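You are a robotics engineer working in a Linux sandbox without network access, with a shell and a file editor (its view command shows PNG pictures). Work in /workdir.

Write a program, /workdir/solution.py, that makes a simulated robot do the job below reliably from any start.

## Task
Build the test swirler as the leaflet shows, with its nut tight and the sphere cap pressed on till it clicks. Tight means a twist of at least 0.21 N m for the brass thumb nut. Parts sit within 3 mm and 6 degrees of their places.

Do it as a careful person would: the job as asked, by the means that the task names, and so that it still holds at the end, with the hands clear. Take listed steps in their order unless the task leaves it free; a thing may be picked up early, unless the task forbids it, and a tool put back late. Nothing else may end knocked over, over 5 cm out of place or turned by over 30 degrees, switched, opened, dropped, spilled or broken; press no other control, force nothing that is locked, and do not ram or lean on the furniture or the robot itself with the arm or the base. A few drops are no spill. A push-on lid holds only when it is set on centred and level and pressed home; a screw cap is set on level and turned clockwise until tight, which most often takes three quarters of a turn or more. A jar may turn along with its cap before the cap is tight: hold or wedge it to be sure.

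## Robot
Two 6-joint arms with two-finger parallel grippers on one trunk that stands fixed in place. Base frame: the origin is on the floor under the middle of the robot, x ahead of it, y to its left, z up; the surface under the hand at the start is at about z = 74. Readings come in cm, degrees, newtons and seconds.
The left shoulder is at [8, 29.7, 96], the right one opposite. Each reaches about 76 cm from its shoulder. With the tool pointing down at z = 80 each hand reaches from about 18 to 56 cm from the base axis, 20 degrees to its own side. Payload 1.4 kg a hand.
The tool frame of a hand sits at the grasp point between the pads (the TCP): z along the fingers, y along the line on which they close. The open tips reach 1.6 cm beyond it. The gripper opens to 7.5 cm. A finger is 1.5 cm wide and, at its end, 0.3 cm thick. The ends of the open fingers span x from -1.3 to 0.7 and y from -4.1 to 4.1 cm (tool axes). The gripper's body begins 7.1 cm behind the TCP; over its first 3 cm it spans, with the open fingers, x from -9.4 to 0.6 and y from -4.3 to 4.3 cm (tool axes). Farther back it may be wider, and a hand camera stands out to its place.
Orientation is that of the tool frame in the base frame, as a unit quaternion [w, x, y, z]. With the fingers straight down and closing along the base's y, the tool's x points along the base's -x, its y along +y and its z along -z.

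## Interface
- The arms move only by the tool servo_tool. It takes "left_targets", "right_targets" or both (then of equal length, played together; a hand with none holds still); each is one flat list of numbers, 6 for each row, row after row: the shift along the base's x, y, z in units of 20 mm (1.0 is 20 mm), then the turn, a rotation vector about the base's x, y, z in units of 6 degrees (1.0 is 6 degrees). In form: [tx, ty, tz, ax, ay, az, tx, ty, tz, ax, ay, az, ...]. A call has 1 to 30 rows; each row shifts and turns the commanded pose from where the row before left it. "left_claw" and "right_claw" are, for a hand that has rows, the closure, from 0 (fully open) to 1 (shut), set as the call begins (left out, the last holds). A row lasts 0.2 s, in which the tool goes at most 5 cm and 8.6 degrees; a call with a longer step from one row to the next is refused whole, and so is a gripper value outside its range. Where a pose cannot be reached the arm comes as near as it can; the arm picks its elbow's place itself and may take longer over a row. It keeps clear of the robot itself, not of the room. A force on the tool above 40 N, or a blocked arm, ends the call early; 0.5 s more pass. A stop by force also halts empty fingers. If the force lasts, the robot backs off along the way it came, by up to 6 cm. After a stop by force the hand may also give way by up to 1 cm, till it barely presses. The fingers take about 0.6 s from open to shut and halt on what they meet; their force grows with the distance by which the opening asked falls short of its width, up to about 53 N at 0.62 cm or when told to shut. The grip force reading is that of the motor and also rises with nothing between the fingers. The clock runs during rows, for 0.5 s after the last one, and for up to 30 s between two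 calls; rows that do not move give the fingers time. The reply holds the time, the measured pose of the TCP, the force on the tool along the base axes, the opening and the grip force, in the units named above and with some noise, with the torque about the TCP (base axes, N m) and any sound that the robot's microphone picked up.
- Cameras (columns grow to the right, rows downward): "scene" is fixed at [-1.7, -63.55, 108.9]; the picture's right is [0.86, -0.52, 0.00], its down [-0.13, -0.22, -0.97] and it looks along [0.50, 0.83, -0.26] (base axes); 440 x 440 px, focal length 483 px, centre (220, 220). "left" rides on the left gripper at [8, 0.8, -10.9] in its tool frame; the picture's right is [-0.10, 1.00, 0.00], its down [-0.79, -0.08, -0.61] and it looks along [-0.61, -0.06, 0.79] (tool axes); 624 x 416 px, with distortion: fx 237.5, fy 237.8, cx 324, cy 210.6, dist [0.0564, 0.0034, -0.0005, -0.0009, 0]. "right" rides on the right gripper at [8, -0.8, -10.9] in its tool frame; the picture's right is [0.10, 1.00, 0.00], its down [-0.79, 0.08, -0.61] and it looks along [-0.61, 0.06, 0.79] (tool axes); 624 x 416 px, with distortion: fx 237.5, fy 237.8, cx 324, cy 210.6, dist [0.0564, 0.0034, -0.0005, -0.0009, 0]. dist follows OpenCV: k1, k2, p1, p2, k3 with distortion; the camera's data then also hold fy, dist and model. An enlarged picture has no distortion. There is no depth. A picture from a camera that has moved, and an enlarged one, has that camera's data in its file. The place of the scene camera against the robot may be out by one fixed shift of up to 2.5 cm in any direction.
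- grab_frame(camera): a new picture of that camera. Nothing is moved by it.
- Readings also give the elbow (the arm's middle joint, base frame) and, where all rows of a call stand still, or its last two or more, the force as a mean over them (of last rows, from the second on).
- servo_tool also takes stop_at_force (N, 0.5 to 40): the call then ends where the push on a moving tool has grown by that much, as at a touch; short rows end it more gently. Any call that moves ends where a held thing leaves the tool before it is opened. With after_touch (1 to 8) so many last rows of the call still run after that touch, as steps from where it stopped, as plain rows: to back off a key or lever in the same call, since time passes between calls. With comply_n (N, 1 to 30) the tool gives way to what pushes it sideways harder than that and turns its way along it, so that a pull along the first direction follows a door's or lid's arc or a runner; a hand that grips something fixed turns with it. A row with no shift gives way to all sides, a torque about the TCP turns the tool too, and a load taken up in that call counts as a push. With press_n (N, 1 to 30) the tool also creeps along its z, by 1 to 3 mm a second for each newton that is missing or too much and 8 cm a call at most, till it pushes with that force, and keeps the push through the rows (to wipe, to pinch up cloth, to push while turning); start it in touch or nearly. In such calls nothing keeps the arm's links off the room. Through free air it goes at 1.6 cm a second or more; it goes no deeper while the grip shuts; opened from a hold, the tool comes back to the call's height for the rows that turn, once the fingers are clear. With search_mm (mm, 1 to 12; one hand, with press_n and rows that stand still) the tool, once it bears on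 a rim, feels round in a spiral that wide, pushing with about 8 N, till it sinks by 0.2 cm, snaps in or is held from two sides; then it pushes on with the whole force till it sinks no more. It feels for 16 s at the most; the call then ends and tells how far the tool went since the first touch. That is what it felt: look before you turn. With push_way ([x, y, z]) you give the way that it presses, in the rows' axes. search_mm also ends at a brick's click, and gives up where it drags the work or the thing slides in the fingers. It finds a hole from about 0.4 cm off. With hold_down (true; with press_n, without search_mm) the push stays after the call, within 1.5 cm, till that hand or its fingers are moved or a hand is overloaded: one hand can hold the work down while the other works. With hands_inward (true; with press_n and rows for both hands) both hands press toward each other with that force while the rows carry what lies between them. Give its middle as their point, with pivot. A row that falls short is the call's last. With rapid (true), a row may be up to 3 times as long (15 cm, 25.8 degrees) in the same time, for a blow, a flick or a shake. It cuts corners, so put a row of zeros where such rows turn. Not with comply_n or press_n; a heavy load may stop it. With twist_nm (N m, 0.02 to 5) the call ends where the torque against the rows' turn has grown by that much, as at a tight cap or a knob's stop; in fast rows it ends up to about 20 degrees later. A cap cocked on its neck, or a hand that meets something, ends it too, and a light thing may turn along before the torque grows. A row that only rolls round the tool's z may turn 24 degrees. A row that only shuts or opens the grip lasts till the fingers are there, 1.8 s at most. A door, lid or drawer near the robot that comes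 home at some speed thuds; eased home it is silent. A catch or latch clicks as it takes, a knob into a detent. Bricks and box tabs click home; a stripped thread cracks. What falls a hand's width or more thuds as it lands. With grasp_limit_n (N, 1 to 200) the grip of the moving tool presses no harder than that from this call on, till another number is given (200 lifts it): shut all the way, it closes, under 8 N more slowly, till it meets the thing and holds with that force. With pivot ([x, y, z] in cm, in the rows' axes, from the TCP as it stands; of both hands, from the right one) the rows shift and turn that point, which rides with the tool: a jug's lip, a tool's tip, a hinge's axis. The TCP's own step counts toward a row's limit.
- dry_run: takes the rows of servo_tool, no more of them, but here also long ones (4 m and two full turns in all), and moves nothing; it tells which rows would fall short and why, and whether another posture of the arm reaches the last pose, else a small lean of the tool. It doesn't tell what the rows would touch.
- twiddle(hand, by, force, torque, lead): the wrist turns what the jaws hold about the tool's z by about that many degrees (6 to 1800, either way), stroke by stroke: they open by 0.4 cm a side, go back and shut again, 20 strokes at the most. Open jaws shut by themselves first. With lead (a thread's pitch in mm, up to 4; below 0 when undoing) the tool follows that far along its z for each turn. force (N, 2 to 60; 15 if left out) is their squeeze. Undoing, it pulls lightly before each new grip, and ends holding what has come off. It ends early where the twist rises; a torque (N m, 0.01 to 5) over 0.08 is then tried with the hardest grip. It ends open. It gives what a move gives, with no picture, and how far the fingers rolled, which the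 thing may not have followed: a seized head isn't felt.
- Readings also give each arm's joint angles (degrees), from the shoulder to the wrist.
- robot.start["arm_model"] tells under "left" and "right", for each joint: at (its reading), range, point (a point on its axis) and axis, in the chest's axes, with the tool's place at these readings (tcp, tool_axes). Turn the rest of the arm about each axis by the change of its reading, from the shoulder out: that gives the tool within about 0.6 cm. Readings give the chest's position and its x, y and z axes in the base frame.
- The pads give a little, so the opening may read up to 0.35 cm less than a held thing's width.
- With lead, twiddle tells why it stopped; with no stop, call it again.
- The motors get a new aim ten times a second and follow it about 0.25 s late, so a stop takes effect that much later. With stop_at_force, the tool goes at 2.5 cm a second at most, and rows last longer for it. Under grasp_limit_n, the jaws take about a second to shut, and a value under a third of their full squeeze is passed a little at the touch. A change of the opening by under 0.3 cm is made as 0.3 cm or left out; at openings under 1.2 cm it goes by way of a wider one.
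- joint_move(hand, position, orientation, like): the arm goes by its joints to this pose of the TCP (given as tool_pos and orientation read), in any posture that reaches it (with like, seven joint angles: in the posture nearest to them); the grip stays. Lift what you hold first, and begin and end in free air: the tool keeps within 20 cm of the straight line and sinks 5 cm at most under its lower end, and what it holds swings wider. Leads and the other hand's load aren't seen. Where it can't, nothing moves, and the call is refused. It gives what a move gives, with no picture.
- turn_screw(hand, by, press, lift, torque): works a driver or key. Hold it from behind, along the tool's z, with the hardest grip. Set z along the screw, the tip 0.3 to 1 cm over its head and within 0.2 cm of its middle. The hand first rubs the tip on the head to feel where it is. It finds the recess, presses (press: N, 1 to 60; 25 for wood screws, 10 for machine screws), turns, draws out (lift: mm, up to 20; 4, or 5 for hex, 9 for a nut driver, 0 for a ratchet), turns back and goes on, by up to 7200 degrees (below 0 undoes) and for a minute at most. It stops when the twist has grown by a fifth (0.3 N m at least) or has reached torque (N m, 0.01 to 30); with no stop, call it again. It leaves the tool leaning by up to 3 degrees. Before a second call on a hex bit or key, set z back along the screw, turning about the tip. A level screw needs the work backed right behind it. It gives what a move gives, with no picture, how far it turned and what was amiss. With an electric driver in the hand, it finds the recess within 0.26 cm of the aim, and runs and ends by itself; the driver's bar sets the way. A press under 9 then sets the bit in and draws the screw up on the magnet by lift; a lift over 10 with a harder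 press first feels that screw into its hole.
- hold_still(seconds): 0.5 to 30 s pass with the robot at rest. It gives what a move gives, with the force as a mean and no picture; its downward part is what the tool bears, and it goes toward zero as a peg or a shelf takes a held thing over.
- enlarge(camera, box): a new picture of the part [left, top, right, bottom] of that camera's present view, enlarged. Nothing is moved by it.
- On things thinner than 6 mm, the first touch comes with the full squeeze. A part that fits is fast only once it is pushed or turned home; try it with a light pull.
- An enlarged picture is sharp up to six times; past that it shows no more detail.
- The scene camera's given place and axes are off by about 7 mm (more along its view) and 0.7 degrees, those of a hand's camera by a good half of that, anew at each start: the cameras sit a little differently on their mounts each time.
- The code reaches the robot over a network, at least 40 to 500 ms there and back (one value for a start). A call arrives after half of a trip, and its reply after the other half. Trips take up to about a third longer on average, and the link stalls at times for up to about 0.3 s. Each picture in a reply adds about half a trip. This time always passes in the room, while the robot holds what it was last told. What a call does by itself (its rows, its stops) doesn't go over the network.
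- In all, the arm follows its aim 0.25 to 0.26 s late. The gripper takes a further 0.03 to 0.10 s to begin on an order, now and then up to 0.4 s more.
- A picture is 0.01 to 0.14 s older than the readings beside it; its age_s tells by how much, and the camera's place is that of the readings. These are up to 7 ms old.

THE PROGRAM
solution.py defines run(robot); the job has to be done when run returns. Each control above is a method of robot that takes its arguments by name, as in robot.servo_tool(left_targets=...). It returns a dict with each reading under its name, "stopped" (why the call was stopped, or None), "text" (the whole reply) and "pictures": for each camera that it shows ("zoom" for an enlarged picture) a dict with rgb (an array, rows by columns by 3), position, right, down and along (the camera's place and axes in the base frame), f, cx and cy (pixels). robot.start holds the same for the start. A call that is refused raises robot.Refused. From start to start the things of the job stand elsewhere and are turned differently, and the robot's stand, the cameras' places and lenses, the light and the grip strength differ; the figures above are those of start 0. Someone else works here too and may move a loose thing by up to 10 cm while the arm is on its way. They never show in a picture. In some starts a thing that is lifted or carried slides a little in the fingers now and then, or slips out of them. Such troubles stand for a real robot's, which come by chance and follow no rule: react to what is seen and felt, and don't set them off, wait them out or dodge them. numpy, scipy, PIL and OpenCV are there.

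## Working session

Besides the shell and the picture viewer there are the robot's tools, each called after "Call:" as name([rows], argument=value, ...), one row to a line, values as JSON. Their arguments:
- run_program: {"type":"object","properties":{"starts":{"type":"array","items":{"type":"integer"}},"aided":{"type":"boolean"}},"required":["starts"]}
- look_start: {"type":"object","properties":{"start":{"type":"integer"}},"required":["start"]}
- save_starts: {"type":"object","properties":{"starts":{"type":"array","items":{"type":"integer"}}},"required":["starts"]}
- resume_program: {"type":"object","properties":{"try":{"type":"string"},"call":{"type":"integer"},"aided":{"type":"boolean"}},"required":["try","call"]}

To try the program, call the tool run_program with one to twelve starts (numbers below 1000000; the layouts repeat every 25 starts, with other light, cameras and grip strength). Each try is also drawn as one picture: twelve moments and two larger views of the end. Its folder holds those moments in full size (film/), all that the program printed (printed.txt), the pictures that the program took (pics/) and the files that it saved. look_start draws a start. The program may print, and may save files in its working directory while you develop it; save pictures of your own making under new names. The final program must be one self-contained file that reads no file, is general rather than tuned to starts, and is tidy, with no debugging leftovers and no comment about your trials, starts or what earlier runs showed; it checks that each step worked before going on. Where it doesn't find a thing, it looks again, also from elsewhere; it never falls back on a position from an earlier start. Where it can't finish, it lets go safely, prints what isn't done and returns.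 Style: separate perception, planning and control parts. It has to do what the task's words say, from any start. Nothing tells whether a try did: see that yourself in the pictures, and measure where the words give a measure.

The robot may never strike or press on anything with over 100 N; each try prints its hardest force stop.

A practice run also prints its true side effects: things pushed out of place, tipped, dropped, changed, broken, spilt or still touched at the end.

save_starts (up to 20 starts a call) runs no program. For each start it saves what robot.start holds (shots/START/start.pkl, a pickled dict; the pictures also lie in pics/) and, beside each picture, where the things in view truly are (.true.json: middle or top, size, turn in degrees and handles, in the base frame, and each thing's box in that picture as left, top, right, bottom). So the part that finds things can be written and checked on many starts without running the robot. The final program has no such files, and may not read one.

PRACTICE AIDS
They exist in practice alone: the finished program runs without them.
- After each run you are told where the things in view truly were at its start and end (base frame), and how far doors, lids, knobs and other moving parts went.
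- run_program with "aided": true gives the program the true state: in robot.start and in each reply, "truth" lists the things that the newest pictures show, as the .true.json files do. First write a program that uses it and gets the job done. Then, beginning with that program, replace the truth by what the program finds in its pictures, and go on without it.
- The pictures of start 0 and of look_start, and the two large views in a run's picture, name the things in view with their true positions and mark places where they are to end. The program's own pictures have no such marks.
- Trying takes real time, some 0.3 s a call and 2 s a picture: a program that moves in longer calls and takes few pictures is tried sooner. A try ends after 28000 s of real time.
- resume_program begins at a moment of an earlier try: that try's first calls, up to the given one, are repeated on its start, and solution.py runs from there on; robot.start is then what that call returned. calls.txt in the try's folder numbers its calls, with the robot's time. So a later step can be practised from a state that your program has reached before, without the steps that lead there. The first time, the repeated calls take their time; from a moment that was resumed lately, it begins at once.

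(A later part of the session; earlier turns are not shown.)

```bash
cd /workdir; ls; ls dev src dev/src 2>/dev/null; cat dev/build.sh; wc -l src/*.py dev/src/*.py 2>/dev/null
```

```text
dev
pics
runs
shots
solution.py
src
start0
dev:
__pycache__
base.py
base2.py
build.sh
calib.pkl
e1.py
exp.py
lib.py
mont.py
peek.py
vis.py
vis0.py

src:
a_geom.py
b_kin.py
c_shapes.py
d_hand.py
e_kit.py
f_fit.py
g_calib.py
h_survey.py
i_eyes.py
k_plan.py
l_strategy.py
m_control.py
n_job.py
o_scout.py
p_job.py
#!/bin/bash
cd /workdir; cat src/[a-z]_*.py > dev/lib.py
    88 src/a_geom.py
   105 src/b_kin.py
   212 src/c_shapes.py
    44 src/d_hand.py
   137 src/e_kit.py
   216 src/f_fit.py
    94 src/g_calib.py
   177 src/h_survey.py
   134 src/i_eyes.py
   285 src/k_plan.py
   159 src/l_strategy.py
   117 src/m_control.py
   228 src/n_job.py
    99 src/o_scout.py
    98 src/p_job.py
  2193 total
```

```bash
cd /workdir; cat src/a_geom.py src/b_kin.py src/c_shapes.py src/d_hand.py
```

```text
"""Builds the test swirler with two arms and their hand cameras.

Lengths are in cm and angles in degrees. A pose is a 4 x 4 matrix; a step is a
6-vector, a shift followed by a rotation vector.

Parts of this file: geometry, the robot's build, the kit's shapes, perception,
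planning, control, and the job itself.
"""
import itertools
from collections import namedtuple
from contextlib import contextmanager, suppress
from functools import cached_property, partial

import cv2
import numpy as np
from scipy.ndimage import (binary_opening, distance_transform_edt, gaussian_filter1d, label,
                           minimum_filter1d)
from scipy.spatial import ConvexHull, cKDTree
from scipy.spatial.transform import Rotation

# =============================================================================
# Geometry
# =============================================================================

inv = np.linalg.inv
norm = np.linalg.norm
UP = np.array([0.0, 0.0, 1.0])


def pose(rotation=None, place=(0, 0, 0)):
    T = np.eye(4)
    T[:3, 3] = place
    if rotation is not None:
        T[:3, :3] = rotation
    return T


def shift(x=0.0, y=0.0, z=0.0):
    return pose(None, (x, y, z))


def turn(x=0.0, y=0.0, z=0.0):
    return pose(cv2.Rodrigues(np.radians([x, y, z], dtype=float))[0])


def from_step(step):
    return shift(*step[:3]) @ turn(*step[3:6])


def to_step(T):
    return np.r_[T[:3, 3], Rotation.from_matrix(T[:3, :3]).as_rotvec(degrees=True)]


def apply(T, points):
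    return np.asarray(points, float) @ T[:3, :3].T + T[:3, 3]


def unit(v):
    return v / (norm(v, axis=-1, keepdims=True) + 1e-12)


def wrap(angle, period=360.0):
    return (angle + period / 2) % period - period / 2


def heading(v):
    return np.degrees(np.arctan2(v[1], v[0]))


def lean(T):
    """Angle between a pose's z axis and the vertical."""
    return np.degrees(np.arccos(np.clip(T[2, 2], -1, 1)))


def difference(A, B):
    """Shift and turn, in the base axes, that take pose A to pose B."""
    return np.r_[B[:3, 3] - A[:3, 3], to_step(B @ inv(A))[3:]]


def moved(T, step):
    """Pose T shifted and turned about its own origin, in the base axes."""
    return pose(turn(*step[3:6])[:3, :3] @ T[:3, :3], T[:3, 3] + step[:3])


def between(A, B, share):
    return moved(A, difference(A, B) * share)


# =============================================================================
# The robot's build
# =============================================================================

HANDS = ('left', 'right')
POINTING_DOWN = pose(np.diag([-1.0, 1.0, -1.0]))


def other_hand(hand):
    return HANDS[1 - HANDS.index(hand)]


class Chain:
    """Forward and inverse kinematics of one arm, from the model that the robot gives."""

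    WEIGHTS = (0, 14, 10, 4.5, 4, 7)  # N, of each link
    STIFFNESS = np.array([82, 82, 82, 40, 12, 12])  # N m per radian, of each joint

    def __init__(self, model, chest):
        real = [i for i, axis in enumerate(model['axis']) if norm(axis) > 0.5]
        self.at = np.array(model['at'])[real]
        self.limits = np.array(model['range'])[real]
        self.points = np.array(model['point'])[real] + chest
        self.axes = unit(np.array(model['axis'])[real])
        u, _, v = np.linalg.svd(np.array(model['tool_axes']).T)
        self.tool = pose(u @ v, np.array(model['tcp']) + chest)
        base, shoulder, elbow, bend, side, roll = self.points
        wrist = roll + self.axes[5] * np.dot(side - roll, self.axes[5])
        self.base = base[:2]
        self.wrist = apply(inv(self.tool), wrist)
        self.shoulder = np.array([norm((shoulder - base)[:2]), shoulder[2]])
        self.links = norm(elbow - shoulder), norm(bend - elbow), norm(wrist - bend)
        across = np.cross(UP, unit((wrist - base) * [1, 1, 0]))
        natural = [UP, across, across, across,
                   np.cross(unit(wrist - bend), across), self.tool[:3, 2]]
        self.signs = np.sign([np.dot(a, b) for a, b in zip(self.axes, natural)])
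        self.zero = self.at - self.signs * self._angles(self.tool[None])[0]

    def _angles(self, tools):
        """Joint angles in a plain geometric convention; NaN beyond reach."""
        x, z = tools[:, :3, 0], tools[:, :3, 2]
        wrist = tools[:, :3, :3] @ self.wrist + tools[:, :3, 3]
        flat = wrist[:, :2] - self.base
        swing = np.arctan2(flat[:, 1], flat[:, 0])
        out = np.stack([np.cos(swing), np.sin(swing), 0 * swing], 1)
        across = np.cross(UP, out)
        sideways = np.arcsin(np.clip((z * across).sum(1), -1, 1))
        pitch = np.arctan2((z * out).sum(1), z[:, 2]) % (2 * np.pi)
        upper, fore, last = self.links
        r = norm(flat, axis=1) - self.shoulder[0] - last * np.sin(pitch)
        h = wrist[:, 2] - self.shoulder[1] - last * np.cos(pitch)
        cosine = (r * r + h * h - upper ** 2 - fore ** 2) / (2 * upper * fore)
        elbow = np.arccos(np.where(abs(cosine) <= 1, cosine, np.nan))
        shoulder = np.arctan2(r, h) - np.arctan2(fore * np.sin(elbow), upper + fore * np.cos(elbow))
        rest = out * np.cos(pitch)[:, None] - UP * np.sin(pitch)[:, None]
        roll = np.arctan2((np.cross(rest, x) * z).sum(1), (rest * x).sum(1))
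        return np.degrees(np.stack(
            [swing, shoulder, elbow, pitch - shoulder - elbow, sideways, roll], 1))

    def joints(self, tools):
        """Joint readings for one tool pose or a stack of them."""
        tools = np.asarray(tools)
        q = self.zero + self.signs * self._angles(tools.reshape(-1, 4, 4))
        return q.reshape(tools.shape[:-2] + (6,))

    def margin(self, q):
        """Degrees left to the nearest joint stop or to a stretched elbow."""
        room = np.minimum(q - self.limits[:, 0], self.limits[:, 1] - q).min(-1)
        bent = (q[..., 2] - self.zero[2]) * self.signs[2] - 20
        return np.nan_to_num(np.minimum(room, bent), nan=-90.0)

    def frames(self, q):
        """How each link has moved from the model's posture."""
        T, frames = np.eye(4), []
        for point, axis, angle in zip(self.points, self.axes, q - self.at):
            R = turn(*(axis * angle))[:3, :3]
            T = T @ pose(R, point - R @ point)
            frames.append(T)
        return frames

    def forward(self, q):
        return self.frames(q)[-1] @ self.tool

    def straining(self, tool, force):
        """The pose to command so that the soft arm stays at the given one and exerts a force."""
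        if not np.any(force):
            return tool
        q = self.joints(tool)
        torques = [np.cross(tool[:3, 3] - apply(T, point), force) @ T[:3, :3] @ axis / 100
                   for T, point, axis in zip(self.frames(q), self.points, self.axes)]
        return self.forward(q + np.degrees(torques / self.STIFFNESS))

    def loads(self, q):
        """The arm's own weight as a torque (N m) about each joint."""
        frames = self.frames(q)
        points = [apply(T, p) for T, p in zip(frames, self.points)] + [apply(frames[5], self.tool[:3, 3])]
        moment, weight, torques = np.zeros(3), 0.0, np.zeros(6)
        for i in range(5, 0, -1):
            weight += self.WEIGHTS[i]
            moment += self.WEIGHTS[i] * (points[i] + points[i + 1]) / 2
            axis = frames[i][:3, :3] @ self.axes[i]
            torques[i] = np.cross(moment - weight * points[i], -UP) @ axis / 100
        return torques


# =============================================================================
# Shapes: each tells its visible edges, what it hides, and how far points are from it
# =============================================================================

def segment(a, b, spacing):
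    """Sample points along a straight edge, each with its direction."""
    a, b = np.asarray(a, float), np.asarray(b, float)
    count = max(1, int(norm(b - a) / spacing))
    share = (np.arange(count)[:, None] + 0.5) / count
    return np.hstack([a + share * (b - a), np.tile(unit(b - a), (count, 1))])


def ring(radius, height, spacing):
    a = np.linspace(0, 2 * np.pi, max(12, int(2 * np.pi * radius / spacing)), endpoint=False)
    c, s = np.cos(a), np.sin(a)
    return np.stack([radius * c, radius * s, height + 0 * a, -s, c, 0 * a], 1)


def placed(T, samples):
    return np.hstack([apply(T, samples[:, :3]), samples[:, 3:] @ T[:3, :3].T])


class Turned:
    """A solid of revolution about z; its outline (radius, height) runs anticlockwise."""

    CELL, BORDER = 0.02, 3.0
    ALONG_RAY = np.r_[np.geomspace(0.06, 1, 10), np.arange(1.25, 18, 0.25)]

    def __init__(self, outline, unmarked=()):
        self.outline = np.array(outline, float)
        self.rims = [p for i, p in enumerate(self.outline) if p[0] > 0 and i not in unmarked]
        self.radius, self.height = self.outline.max(0)
        size = np.array([self.radius + self.BORDER, self.height + 2 * self.BORDER]) / self.CELL
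        solid = np.zeros(size[::-1].astype(int), np.uint8)
        corners = (self.outline + [0, self.BORDER]) / self.CELL
        cv2.fillPoly(solid, [np.round(corners).astype(np.int32)], 1)
        self.field = self.CELL * (cv2.distanceTransform(1 - solid, cv2.DIST_L2, 5)
                                  - cv2.distanceTransform(solid, cv2.DIST_L2, 5))

    def distance(self, points):
        rows, columns = self.field.shape
        r = np.hypot(points[..., 0], points[..., 1]) / self.CELL
        z = (points[..., 2] + self.BORDER) / self.CELL
        return self.field[np.clip(z + 0.5, 0, rows - 1).astype(int),
                          np.clip(r + 0.5, 0, columns - 1).astype(int)]

    def hides(self, eye, points):
        reach = np.minimum(self.ALONG_RAY, norm(eye - points, axis=1)[:, None])
        rays = points[:, None] + reach[..., None] * unit(eye - points)[:, None]
        return (self.distance(rays) < -1.5 * self.CELL).any(1)

    def edges(self, eye, spacing):
        found = [ring(r, z, spacing) for r, z in self.rims]
        away, towards = np.hypot(eye[0], eye[1]), np.arctan2(eye[1], eye[0])
        for (r0, z0), (r1, z1) in zip(self.outline, self.outline[1:]):
            if z1 - z0 < 0.25:
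                continue
            cosine = (r0 + (r1 - r0) * (eye[2] - z0) / (z1 - z0)) / max(away, 1e-6)
            if abs(cosine) < 1:
                for a in towards + np.arccos(cosine) * np.array([-1, 1]):
                    c, s = np.cos(a), np.sin(a)
                    found.append(segment([r0 * c, r0 * s, z0], [r1 * c, r1 * s, z1], spacing))
        found = np.vstack(found)
        return found[~self.hides(eye, found[:, :3])]

    def surface(self, spacing=1.0):
        """Points spread over the surface, for clearance checks."""
        return np.vstack([ring(r, z, spacing)[:, :3]
                          for a, b in zip(self.outline, self.outline[1:])
                          for r, z in np.linspace(a, b, 1 + int(norm(b - a) / spacing), False)])


class Ball:
    def __init__(self, radius):
        self.radius = radius

    def distance(self, points):
        return norm(points, axis=-1) - self.radius

    def hides(self, eye, points):
        rays = unit(eye - points)
        nearest = np.maximum(-(points * rays).sum(1), 0)[:, None] * rays + points
        return self.distance(nearest) < -0.02

    def edges(self, eye, spacing):
        sine = self.radius / norm(eye)
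        facing = turn(z=heading(eye)) @ turn(y=np.degrees(np.arccos(unit(eye)[2])))
        return placed(facing, ring(self.radius * np.sqrt(1 - sine ** 2), self.radius * sine, spacing))

    def surface(self, spacing=1.0):
        return np.vstack([ring(self.radius * np.cos(a), self.radius * np.sin(a), spacing)[:, :3]
                          for a in np.radians(np.arange(-90, 91, 30))])


class Hull:
    """The convex hull of some corners."""

    def __init__(self, corners):
        self.corners = np.array(corners, float)
        hull = ConvexHull(self.corners)
        self.planes, self.triangles = hull.equations, hull.simplices
        self.creases = [(sorted(set(hull.simplices[i]) & set(hull.simplices[j])), [i, j])
                        for i, others in enumerate(hull.neighbors) for j in others
                        if i < j and self.planes[i, :3] @ self.planes[j, :3] < 0.99]
        self.faces = np.unique(self.planes.round(5), axis=0)

    def distance(self, points):
        return (points @ self.faces[:, :3].T + self.faces[:, 3]).max(-1)

    def hides(self, eye, points):
        start = points @ self.faces[:, :3].T + self.faces[:, 3] + 0.02
        rate = (eye - points) @ self.faces[:, :3].T + 1e-9
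        enter = np.where(rate < 0, -start / rate, 0).max(1)
        leave = np.where(rate > 0, -start / rate, 1).min(1)
        return np.maximum(enter, 0) < np.minimum(leave, 1)

    def edges(self, eye, spacing):
        facing = self.planes[:, :3] @ eye + self.planes[:, 3] > 0
        return np.vstack([segment(*self.corners[ends], spacing) for ends, faces in self.creases
                          if facing[faces].any() and norm(np.subtract(*self.corners[ends])) > 0.15])

    def surface(self, spacing=1.0):
        points = []
        for a, b, c in self.corners[self.triangles]:
            n = int(np.ceil(max(norm(b - a), norm(c - a), norm(c - b)) / spacing))
            points += [a + (i * (b - a) + j * (c - a)) / n
                       for i in range(n + 1) for j in range(n + 1 - i)]
        points = np.vstack([self.corners, points])
        return points[np.unique(np.round(points / spacing), axis=0, return_index=True)[1]]


def box(xs, ys, zs):
    return Hull(list(itertools.product(xs, ys, zs)))


def blade(length, width, height, corner, bevel):
    """An upright slab with its four corners cut off and a bevel round its top and its foot."""
    plan = [(length / 2, width / 2 - corner), (length / 2 - corner, width / 2)]
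    inset = [(x - bevel * a, y - bevel * b) for (x, y), (a, b) in zip(plan, ((1, 0.414), (0.414, 1)))]
    return Hull([(x * i, y * j, z) for i, j in itertools.product((-1, 1), repeat=2)
                 for z, outline in ((0, inset), (bevel, plan), (height - bevel, plan), (height, inset))
                 for x, y in outline])


class Group:
    """Several shapes that keep their places against each other."""

    def __init__(self, members):
        self.members = [(shape, T, inv(T)) for shape, T in members]

    def distance(self, points):
        return np.min([s.distance(apply(back, points)) for s, _, back in self.members], 0)

    def hides(self, eye, points):
        hidden = np.zeros(len(points), bool)
        for shape, _, back in self.members:
            hidden |= shape.hides(apply(back, eye), apply(back, points))
        return hidden

    def edges(self, eye, spacing):
        found = np.vstack([placed(T, s.edges(apply(back, eye), spacing))
                           for s, T, back in self.members])
        return found[~self.hides(eye, found[:, :3])]

    def surface(self, spacing=1.0):
        return np.vstack([apply(T, s.surface(spacing)) for s, T, _ in self.members])


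class Slots:
    """The mouths of chamfered slots, given by their poses in the face that holds them."""

    def __init__(self, poses, length, width, bevel):
        self.poses, self.half, self.bevel = poses, np.array([length, width]) / 2, bevel

    def edges(self, eye, spacing):
        found = []
        for T in self.poses:
            seen_from = apply(inv(T), eye)
            for axis, sign in itertools.product((0, 1), (-1, 1)):
                out, along = np.eye(3)[axis] * sign, np.eye(3)[1 - axis] * self.half[1 - axis]
                lips = [out * (self.half[axis] + self.bevel)]
                if self.bevel and (seen_from - lips[0]) @ (UP - out) > 0:
                    lips.append(out * self.half[axis] - UP * self.bevel)
                found += [placed(T, segment(p - along, p + along, spacing)) for p in lips]
        return np.vstack(found)


class Drilled(Group):
    """A body with slots; the edges down in the slots lie inside the plain body."""

    def __init__(self, body, slots):
        super().__init__([(body, np.eye(4))])
        self.body, self.slots = body, slots

    def hides(self, eye, points):
        return self.body.hides(eye, points + unit(eye - points) * 0.3)

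    def edges(self, eye, spacing):
        mouths = self.slots.edges(eye, spacing)
        return np.vstack([self.body.edges(eye, spacing), mouths[~self.hides(eye, mouths[:, :3])]])


class Lines:
    """Straight edges, given as pairs of ends, that are always in view."""

    def __init__(self, lines):
        self.lines = lines

    def edges(self, eye, spacing):
        return np.vstack([segment(a, b, spacing) for a, b in self.lines])


# =============================================================================
# The hand's shape, in the tool frame
# =============================================================================

FULL_GAP = 7.5
FINGER_SECTIONS = (  # height z, back edge x, thickness at the front and at the back
    (1.62, -0.56, 0.25, 0.25), (-1.1, -2.8, 0.73, 0.5), (-2.8, -4.75, 1.40, 0.9),
    (-4.25, -6.6, 2.00, 1.6), (-5.05, -9.5, 2.40, 2.4), (-6.5, -9.5, 2.40, 2.4))
FINGER_FRONT = 0.7
FINGER = [Hull([corner for z, back, front_thickness, back_thickness in pair
                for corner in ((FINGER_FRONT, 0, z), (FINGER_FRONT, front_thickness, z),
                               (back, 0, z), (back, back_thickness, z))])
          for pair in zip(FINGER_SECTIONS, FINGER_SECTIONS[1:])]
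PALM = box((-9.4, 0.6), (-4.4, 4.4), (-10.1, -6.4))
WRIST_AND_CAMERA = (box((-8.0, -0.8), (-3.6, 3.6), (-20.0, -10.1)),
                    box((-1.0, 7.6), (-1.5, 1.5), (-13.6, -11.8)),
                    box((7.6, 10.6), (-2.4, 2.4), (-13.6, -10.5)))
FINGER_POINTS = np.vstack([FINGER[0].surface(0.5)] + [part.surface() for part in FINGER[1:]])
PALM_POINTS = np.vstack([part.surface(1.3) for part in (PALM, *WRIST_AND_CAMERA)])
HAND_MARGINS = np.r_[np.tile(np.interp(FINGER_POINTS[:, 2], (-4, 0), (0.4, 0)), 2),
                     np.full(len(PALM_POINTS), 0.7)]
MIRROR = np.diag([1.0, -1.0, 1.0, 1.0])


def hand_shape(gap):
    """The parts of the hand that stand in its own camera's view."""
    fingers = [(part, side @ shift(y=gap / 2)) for part in FINGER for side in (np.eye(4), MIRROR)]
    return Group(fingers + [(PALM, np.eye(4))])


def hand_points(gap):
    finger = FINGER_POINTS + [0, gap / 2, 0]
    return np.vstack([finger, apply(MIRROR, finger), PALM_POINTS])


def finger_edges(gap):
    """The edges of the fingers that stand out in their own hand's camera."""
    lines = np.array([[(0.714, 0.26, 1.44), (0.70, 0.727, -1.16)],
                      [(0.70, 0.727, -1.16), (0.68, 2.32, -4.96)],
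                      [(0.615, 0.10, 1.64), (0.615, 0.24, 1.64)],
                      [(-2.673, 0.07, -0.944), (-4.70, 0.264, -2.73)]]) + [0, gap / 2, 0]
    return Lines(np.vstack([lines, apply(MIRROR, lines)]))
```

```bash
cd /workdir; cat src/e_kit.py src/f_fit.py src/g_calib.py
```

```text
# =============================================================================
# The kit: each part's shape, how it can be held, and where it belongs on the plate
# =============================================================================

TABLE = 74.0
AIRSPACE = (63, 39, 88)  # short of this x and y and above this z, the arms move freely
PAD = 1.0  # a part is held this far beyond the TCP, near the fingertips
TILTS = (0, 15, -15, 25, -25, 35, 42, 48)
SPINS = [turn(z=a) for a in range(0, 360, 15)]

Grip = namedtuple('Grip', 'pose width cost')  # pose: the tool's, in the part's frame


class Kind:
    """What all parts of one sort share. A part's frame lies in the middle of its foot."""

    def __init__(self, name, colour, shape, holds=(), seats=(), travel=0.0,
                 spins=SPINS, reversible=False, tilts=TILTS, weight=0.3, rests=(np.eye(4),)):
        """holds: (width, height, turn about z, cost). travel: the guided way into the seat.

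        rests: the poses in which it can lie on the table.
        """
        self.name, self.colour, self.shape = name, colour, shape
        self.seats, self.travel, self.spins, self.weight = seats, travel, spins, weight
        self.rests = rests
        self.points = shape.surface()
        self.height = self.points[:, 2].max()
        self.radius = norm(self.points[:, :2], axis=1).max()
        self.middle = UP * self.height / 2
        self.reach = norm(self.points - self.middle, axis=1).max()
        flip = shift(z=self.height) @ turn(y=180)
        self.symmetries = np.array(spins + [S @ flip for S in spins if reversible])
        self.grips = []
        for (width, height, spin, cost), tilt in itertools.product(holds, tilts):
            held = shift(z=height) @ turn(z=spin) @ turn(y=-tilt) @ POINTING_DOWN @ shift(z=-PAD)
            if (shape.distance(apply(held, hand_points(width + 0.4))) - HAND_MARGINS).min() > 0.08:
                self.grips.append(Grip(held, width, cost))

    def headings(self, rest):
        """The turns about the vertical that give this resting pose another outline."""
        return [0] if self.spins is SPINS and lean(rest) % 180 < 1 else range(0, 180, 10)


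def bored(outside, bore, recess=(), bevel=0.085):
    """A turned part with a chamfered hole right through it, and maybe a recess underneath."""
    foot, top = (recess[-1][1] if recess else 0), outside[-1][1]
    return Turned([*outside, (bore + bevel, top), (bore, top - bevel),
                   (bore, foot + bevel), (bore + bevel, foot), *recess[::-1], outside[0]])


def shoulder(radius, height, bevel=0.06):
    return (radius, height - bevel), (radius - bevel, height)


PLATE_TOP, ROD_TOP, SLOT_DEPTH = 1.4, 13.56, 1.0
THREAD_TOP, NUT_HOME, PITCH = 11.25, 10.45, 0.125  # the nut slides down to THREAD_TOP
SLOTS = [turn(z=40 * k) @ shift(4.705, 0, PLATE_TOP) @ turn(z=30) for k in range(9)]
RACK_SLOTS = [shift(x, 3.8 * k, PLATE_TOP) for x in (-3.4, 3.4) for k in range(-2, 3)][:9]
SUNK = shift(z=-SLOT_DEPTH)

PLATE = Kind(
    'back plate', 'dark',
    Drilled(Turned([(0, 0), (7, 0), *shoulder(7, PLATE_TOP, 0.05), (0.4, PLATE_TOP),
                    *shoulder(0.4, ROD_TOP, 0.1), (0, ROD_TOP)], unmarked=(4,)),
            Slots(SLOTS, 3.655, 0.55, 0.1)),
    holds=[(0.8, 8.8, 0, 0), (0.8, 10.5, 0, 0.3), (0.8, 11.6, 0, 0.6), (0.8, 12.9, 0, 0.9)], weight=13.3)
RACK = Kind(
    'rack', 'blue',
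    Drilled(box((-6.73, 6.73), (-9.43, 9.43), (0, PLATE_TOP)), Slots(RACK_SLOTS, 3.72, 0.6, 0.1)),
    spins=[turn()])
HUB = Kind(
    'hub', 'red',
    bored([(2.2, 0), *shoulder(2.2, 0.4), (1.5, 0.4), *shoulder(1.5, 1), (1, 1), *shoulder(1, 5.4)], 0.435),
    holds=[(2.0, 4.7, 0, 0), (2.0, 5.2, 0, 0.5), (2.0, 4.0, 0, 0)],
    seats=[shift(z=PLATE_TOP)], travel=ROD_TOP - PLATE_TOP)
VANE = Kind(
    'vane', 'light', blade(3.58, 0.5, 4.17, 0.135, 0.09),
    holds=[(width, height, spin, cost) for width, spin in ((0.5, 0), (3.6, 90))
           for height, cost in ((2.8, 0), (3.5, 0.4))],
    seats=[slot @ SUNK for slot in SLOTS], travel=SLOT_DEPTH,
    spins=[turn(), turn(z=180)], reversible=True)
SHROUD = Kind(
    'shroud', 'light',
    bored([(6.85, 0), (6.85, 0.64), *shoulder(6.85, 0.98), (2.6, 0.98), *shoulder(2.6, 4)], 2.085,
          recess=[(6.5, 0), (6.5, 0.6)]),
    holds=[(5.2, 2.4, 0, 0), (5.2, 3.2, 0, 0.3)], seats=[shift(z=4.0)], travel=ROD_TOP - 4.0)
PLUG = Kind(
    'neck plug', 'blue',
    bored([(2, 0), (2, 0.65), (2.6, 0.65), *shoulder(2.6, 1.09), (1.1, 1.09), *shoulder(1.1, 2.3)], 0.45),
    holds=[(2.2, 1.9, 0, 0), (2.2, 2.15, 0, 0.3)], seats=[shift(z=7.35)], travel=ROD_TOP - 7.35)
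COLLAR = Kind(
    'collar', 'black', bored([(1.04, 0), (1.1, 0.06), *shoulder(1.1, 0.8)], 0.435),
    holds=[(2.2, 0.77, 0, 0), (2.2, 1.0, 0, 0.3)], seats=[shift(z=9.65)], travel=ROD_TOP - 9.65,
    reversible=True)
NUT = Kind(
    'nut', 'brass', bored([(0.8, 0), (0.8, 0.39), (1.43, 0.39), (1.43, 1.5)], 0.425),
    holds=[(2.95, 0.95, 0, 0), (2.95, 1.2, 0, 0.3)], seats=[shift(z=THREAD_TOP)], travel=ROD_TOP - THREAD_TOP,
    tilts=(0, 15, 25, 35, 42, 48))
CAP = Kind(
    'sphere cap', 'light',
    Group([(Turned([(0.505, 0), (0.84, 0), (0.9, 0.06), (0.9, 0.9), *shoulder(0.9, 1.18), (0, 1.18),
                    (0, 0.9), (0.42, 0.9), (0.42, 0.085)]), np.eye(4)), (Ball(1.0), shift(z=2.2))]),
    holds=[(2.0, 2.2, 0, 0), (1.8, 0.65, 0, 0)], seats=[shift(z=ROD_TOP - 0.9)], travel=0.9,
    tilts=(0, 15, -15, 45, 55, 65, 87, -55, -65, -87),
    rests=(shift(z=0.97) @ turn(y=87.4) @ shift(z=-1.6), np.eye(4)))

ORDER = (HUB, VANE, SHROUD, PLUG, COLLAR, NUT, CAP)  # as on the leaflet


class Thing:
    """One part, and where it is believed to be: on the table, or in a host that carries it."""

    NOWHERE = shift(x=-1e3)

    def __init__(self, kind):
        self.kind = kind
        self.lose()

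    def lose(self):
        self.put(self.NOWHERE)

    @property
    def missing(self):
        return self.local is self.NOWHERE

    def put(self, place, host=None):
        self.host, self.local = host, place if host is None else inv(host.pose) @ place

    @property
    def pose(self):
        return self.local if self.host is None else self.host.pose @ self.local

    @property
    def middle(self):
        return apply(self.pose, self.kind.middle)


# =============================================================================
# Perception: pictures, and fitting a known shape to their edges
# =============================================================================

class Picture:
    """One picture with its lens and the pose that its camera is believed to have."""

    def __init__(self, data, camera):
        self.rgb, self.camera = data['rgb'], camera
        self.size = np.array(self.rgb.shape[1::-1])
        self.focal = np.array([data['f'], data.get('fy', data['f'])])
        self.centre = np.array([data['cx'], data['cy']]) - 0.5
        self.dist = np.array(data.get('dist', np.zeros(5)), float)

    @cached_property
    def slopes(self):
        tone = cv2.GaussianBlur(np.log(self.rgb.astype(np.float32) + 20), (0, 0), 0.7)
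        return [cv2.Sobel(tone, cv2.CV_32F, *d, scale=1 / 8) for d in ((1, 0), (0, 1))]

    @cached_property
    def noise(self):
        return max(float(np.median(np.sqrt((self.slopes[0] ** 2).mean(2)))), 1e-3)

    def pixels(self, points):
        """Where points of the base frame show."""
        p = apply(inv(self.camera), points)
        depth = np.maximum(p[..., 2], 0.1)
        x, y = p[..., 0] / depth, p[..., 1] / depth
        k1, k2, p1, p2, k3 = self.dist
        r2 = x * x + y * y
        grow = 1 + r2 * (k1 + r2 * (k2 + r2 * k3))
        return self.centre + self.focal * np.stack(
            [x * grow + 2 * p1 * x * y + p2 * (r2 + 2 * x * x),
             y * grow + p1 * (r2 + 2 * y * y) + 2 * p2 * x * y], -1)

    def shows(self, pixels, border=4):
        return ((pixels > border) & (pixels < self.size - 1 - border)).all(-1)

    def frame_round(self, points):
        """A box of the picture's proportions that holds the points."""
        pixels = np.clip(self.pixels(points), 0, self.size)
        low, high = pixels.min(0), pixels.max(0)
        size = self.size * np.clip(((high - low) / self.size).max(), 1 / 5, 0.7)
        corner = np.clip((low + high - size) / 2, 0, self.size - size)
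        return [int(v) for v in (*corner, *(corner + size))]

    def scale(self, point):
        """Pixels per cm at a point."""
        return self.focal[0] / max(apply(inv(self.camera), point)[2], 3.0)

    def edges_across(self, pixels, normals, offsets):
        """Strength (0 to 1) and exact offset of the edges met along each normal."""
        along = normals[:, ::-1] * [1, -1]
        slope = 0
        for side in (-3, -1.5, 0, 1.5, 3):
            spots = pixels[:, None] + side * along[:, None] + offsets[:, None] * normals[:, None]
            for k in (0, 1):
                taken = cv2.remap(self.slopes[k], spots.astype(np.float32), None, cv2.INTER_CUBIC)
                slope = slope + taken * normals[:, k, None, None] / 5
        slope = np.sqrt((slope ** 2).mean(2))
        before, after = np.roll(slope, 1, 1), np.roll(slope, -1, 1)
        peak = (slope > before) & (slope >= after) & (slope > 1.5 * self.noise)
        peak[:, [0, -1]] = False
        bend = np.where(peak, before - 2 * slope + after, -1)
        exact = offsets + (offsets[1] - offsets[0]) * (before - after) / (2 * bend)
        return peak * slope ** 2 / (slope ** 2 + (3.5 * self.noise) ** 2), exact

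    def best_shift(self, pixels, normals, reach):
        """The shift in the picture, up to reach, that lays most samples on like-running edges."""
        gx, gy = self.slopes
        xx, xy, yy = (gx * gx).mean(2), (gx * gy).mean(2), (gy * gy).mean(2)
        runs = np.dstack([xx - yy, 2 * xy]) / (xx + yy + (5 * self.noise) ** 2)[..., None]
        runs = cv2.GaussianBlur(runs, (0, 0), 2.0)
        few = slice(None, None, 1 + len(pixels) // 400)
        nx, ny = normals[few].T
        steps = np.arange(-reach, reach + 1, 2.0 + reach // 60)
        shifts = np.array(list(itertools.product(steps, steps)))
        spots = (shifts[:, None] + pixels[few]).astype(np.float32)
        score = (cv2.remap(runs, spots, None, cv2.INTER_NEAREST)
                 * np.stack([nx * nx - ny * ny, 2 * nx * ny], 1)).sum((1, 2))
        return shifts[np.argmax(score * (1 - 0.15 * (shifts ** 2).sum(1) / reach ** 2))]


class Fit:
    """A shape's pose as fitted to pictures, and the share of its edges that were found."""

    GRID = 0.25
    STAGES = ((4, 1), (2.5, 12), (1.3, 40), (0.8, 60), (0.7, 1))  # width in pixels, tries
    SHARPNESS = 1  # a higher one gives faint edges less weight

    def __init__(self, picture, shape, guess, doubt, covers=None):
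        """doubt: how far off the guess may be along and about its own axes (one sigma)."""
        self.picture, self.shape, self.guess, self.covers = picture, shape, guess, covers
        self.doubt = np.maximum(np.array(doubt, float), 1e-3)
        self.step, self.support, self.count = np.zeros(6), 0.0, 0
        self.information = np.zeros((6, 6))
        self.random = np.random.default_rng(0)
        loose = picture.scale(guess[:3, 3]) * self.doubt[:3].max()
        if loose > 3 and self.STAGES is Fit.STAGES:
            self._jump(min(2.5 * loose, 90))
        for width, tries in self.STAGES:
            if width <= max(2.5, loose):
                self._settle(width, tries)

    @property
    def pose(self):
        return self.guess @ from_step(self.step)

    def _samples(self):
        """Visible edge samples: their pixels, normals, and pixel motion per unit of step."""
        picture, T = self.picture, self.pose
        eye = picture.camera[:3, 3]
        local = self.shape.edges(apply(inv(T), eye), 5 / picture.scale(T[:3, 3]))
        samples = placed(T, local)
        pixels = picture.pixels(samples[:, :3])
        keep = picture.shows(pixels)
        if self.covers is not None and keep.any():
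            keep[keep] = ~self.covers.hides(eye, samples[keep, :3])
        local, samples, pixels = local[keep], samples[keep], pixels[keep]
        along = unit(picture.pixels(samples[:, :3] + 0.01 * samples[:, 3:]) - pixels)
        motion = [picture.pixels(apply(self.guess @ from_step(self.step + d), local[:, :3])) - pixels
                  for d in 1e-3 * np.eye(6)]
        return pixels, along[:, ::-1] * [1, -1], np.stack(motion, -1) / 1e-3

    def _jump(self, reach):
        pixels, normals, motion = self._samples()
        if len(pixels) >= 10:
            wanted = np.tile(self.picture.best_shift(pixels, normals, reach), len(pixels))
            J = motion.reshape(-1, 6)
            noise = len(pixels) * 1.0
            self.step += np.linalg.solve(J.T @ J / noise + np.diag(self.doubt ** -2),
                                         J.T @ wanted / noise)

    def _survey(self, width, reach, most=None):
        """Along each sample's normal: how much edge lies within about width pixels, and where."""
        pixels, normals, motion = self._samples()
        if len(pixels) < 8:
            return None
        few = slice(None, None, 1 + len(pixels) // most if most else 1)
        offsets = np.arange(-reach, reach + 0.01, self.GRID)
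        strength, exact = self.picture.edges_across(pixels[few], normals[few], offsets)
        strength, sigma = strength ** self.SHARPNESS, width / self.GRID
        near, pull = (gaussian_filter1d(a, sigma, axis=1, mode='constant') * sigma * 2.507
                      for a in (strength, strength * exact))
        J = np.einsum('nk,nkj->nj', normals, motion)[few]

        def lookup(table, steps):
            columns = np.clip(np.round((steps @ J.T + reach) / self.GRID), 0, len(offsets) - 1)
            return table[np.arange(len(J)), columns.astype(int)]

        return J, partial(lookup, near), partial(lookup, pull / (near + 1e-9))

    def _settle(self, width, tries):
        """Pulls the samples to the edges within about width pixels, from several beginnings."""
        survey = self._survey(width, np.ceil(3 * width + (6 if tries > 1 else 1)))
        if survey is None:
            self.support, self.count = 0.0, 0
            return
        J, near, pull = survey
        variance, prior = 6 * width ** 2, np.diag(self.doubt ** -2)
        scatter = np.linalg.cholesky(inv(6 * J.T @ J / len(J) / 2.5 ** 2 + prior))
        steps = self.random.normal(size=(tries, 6)) @ scatter.T
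        steps[0] = 0
        for _ in range(10):
            weight = (1 - 0.25 / (near(steps) + 0.25)) / variance
            stiffness = (weight[:, None] * J.T) @ J
            push = (weight * pull(steps)) @ J - prior @ self.step
            steps = np.linalg.solve(stiffness + prior, push[..., None])[..., 0]
        hits = np.minimum(near(steps), 1)
        best = np.argmax(hits.sum(1) - 3 * (((self.step + steps) / self.doubt) ** 2).sum(1))
        self.step = self.step + steps[best]
        self.information, self.support, self.count = stiffness[best], hits[best].mean(), len(J)


class GripFit(Fit):
    """A fit of a part between the pads, where it can only slide and tip."""

    STAGES = ((2.5, 1), (1.3, 20), (0.8, 20), (0.7, 1))
    DOUBT = (0.15, 0.05, 0.15, 0.4, 2, 0.4)
    SLIDES = np.array([(x, 0, z, 0, tip, 0) for x in np.arange(-0.8, 0.81, 0.04)
                       for z in np.arange(-0.6, 1.21, 0.06) for tip in range(-14, 15)])
    USUAL = np.array([0.3, 1, 0.5, 9, 5, 9])

    def __init__(self, picture, shape, guess, covers):
        super().__init__(picture, shape, guess, self.DOUBT, covers)

    @classmethod
    def likelihood(cls, steps):
        return np.exp(-0.04 * ((steps / cls.USUAL) ** 2).sum(-1))

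    def other_guesses(self, count=3):
        """The poses, well apart, to which the part has most likely slid."""
        survey = self._survey(2.0, 90, 150)
        if survey is None:
            return []
        J, near, _ = survey
        score, guesses = np.minimum(near(self.SLIDES), 1).mean(1) * self.likelihood(self.SLIDES), []
        for _ in range(count):
            best = self.SLIDES[np.argmax(score)]
            guesses.append(self.pose @ from_step(best))
            score[abs((self.SLIDES - best) @ J.T).max(1) < 5] = 0
        return guesses


class EdgeOnFit(GripFit):
    """For a flat part seen edge on, only its few short cross edges tell how it has slid."""

    DOUBT = (0.15, 0, 0.15, 0, 2, 0)
    SHARPNESS = 3

    def _samples(self):
        pixels, normals, motion = super()._samples()
        across = abs((normals * unit(motion[..., 0])).sum(1)) > 0.3
        return pixels[across], normals[across], motion[across]


# =============================================================================
# Perception: where the hands and their cameras truly are
# =============================================================================

def carried_over(T):
    """Turns a small step in the frame of pose T into the same step in T's parent frame."""
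    R = T[:3, :3]
    lever = np.cross(np.eye(3), T[:3, 3]) * np.pi / 180
    return np.block([[R, lever @ R], [np.zeros((3, 3)), R]])


class Calibration:
    """A Kalman filter for the arms' joint offsets and sag and the cameras' mounts.

    It learns from pictures of the fingers and of the back plate, whose place it also tracks.
    """

    ARM_DOUBT = [2.0] * 6 + [0, 0.05, 0.1, 0.15, 0.25, 0] + [0.5] * 3 + [0.7] * 3
    PLATE = slice(36, 39)
    UNMODELLED = np.diag(np.repeat([0.06, 0.12], 3) ** 2)

    def __init__(self, chains, mounts):
        self.chains, self.mounts = chains, mounts
        self.state = np.zeros(39)
        self.spread = np.diag(np.square(self.ARM_DOUBT * 2 + [0] * 3))

    def _terms(self, hand, state):
        state = self.state if state is None else state
        return state[:36].reshape(2, 3, 6)[HANDS.index(hand)]

    def mount(self, hand, state=None):
        return self.mounts[hand] @ from_step(self._terms(hand, state)[2])

    def tool(self, hand, read, state=None):
        """The true pose of a tool that is read at the given pose."""
        chain, (offsets, sag, _) = self.chains[hand], self._terms(hand, state)
        q = chain.joints(read)
        return chain.forward(q + offsets + sag * chain.loads(q))

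    def reading(self, hand, tool):
        """The pose that is read when the tool truly has the given one."""
        chain, (offsets, sag, _) = self.chains[hand], self._terms(hand, None)
        q = chain.joints(tool) - offsets
        return chain.forward(q - sag * chain.loads(q))

    def joints(self, hand, tools):
        """The joint readings, sag aside, for a stack of true poses."""
        return self.chains[hand].joints(tools) - self._terms(hand, None)[0]

    def camera(self, hand, read, state=None):
        return self.tool(hand, read, state) @ self.mount(hand, state)

    def plate(self, state=None):
        x, y, yaw = (self.state if state is None else state)[self.PLATE]
        return shift(x, y, TABLE) @ turn(z=yaw)

    def put_plate(self, T):
        """Forgets where the plate was; it is now near the given pose."""
        self.state[self.PLATE] = T[0, 3], T[1, 3], heading(T[:3, 0])
        self.spread[self.PLATE, :] = self.spread[:, self.PLATE] = 0
        self.spread[self.PLATE, self.PLATE] = np.diag(np.square([5.0, 5.0, 20.0]))

    def learn_fingers(self, hand, seen, information):
        """seen: the tool's pose in the camera's frame."""
        return self._update(lambda state: inv(self.mount(hand, state)), seen, information)

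    def learn_plate(self, hand, read, seen, information):
        """seen: the plate's pose in the camera's frame, with any of its slots as the first."""
        off = heading((inv(self.plate()) @ self.camera(hand, read) @ seen)[:3, 0])
        spin = turn(z=wrap(off, 40) - off)
        seen, information = seen @ spin, carried_over(spin).T @ information @ carried_over(spin)
        return self._update(lambda state: inv(self.camera(hand, read, state)) @ self.plate(state),
                            seen, information)

    def _update(self, expected, seen, information):
        """Takes the sighting in, unless it is too far from what was expected."""
        from_camera = carried_over(inv(seen))
        noise = inv(information + 1e-4 * np.eye(6)) + from_camera @ self.UNMODELLED @ from_camera.T
        state = self.state
        for _ in range(2):
            miss = [to_step(inv(expected(state + d)) @ seen)
                    for d in np.vstack([np.zeros(39), 1e-3 * np.eye(39)])]
            H = (miss[0] - np.array(miss[1:])).T / 1e-3
            innovation = miss[0] + H @ (state - self.state)
            weight = inv(H @ self.spread @ H.T + noise)
            gain = self.spread @ H.T @ weight
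            state = self.state + gain @ innovation
        note('  surprise', innovation @ weight @ innovation)
        if innovation @ weight @ innovation > 50:
            return False
        self.state, self.spread = state, self.spread - gain @ H @ self.spread
        return True
```

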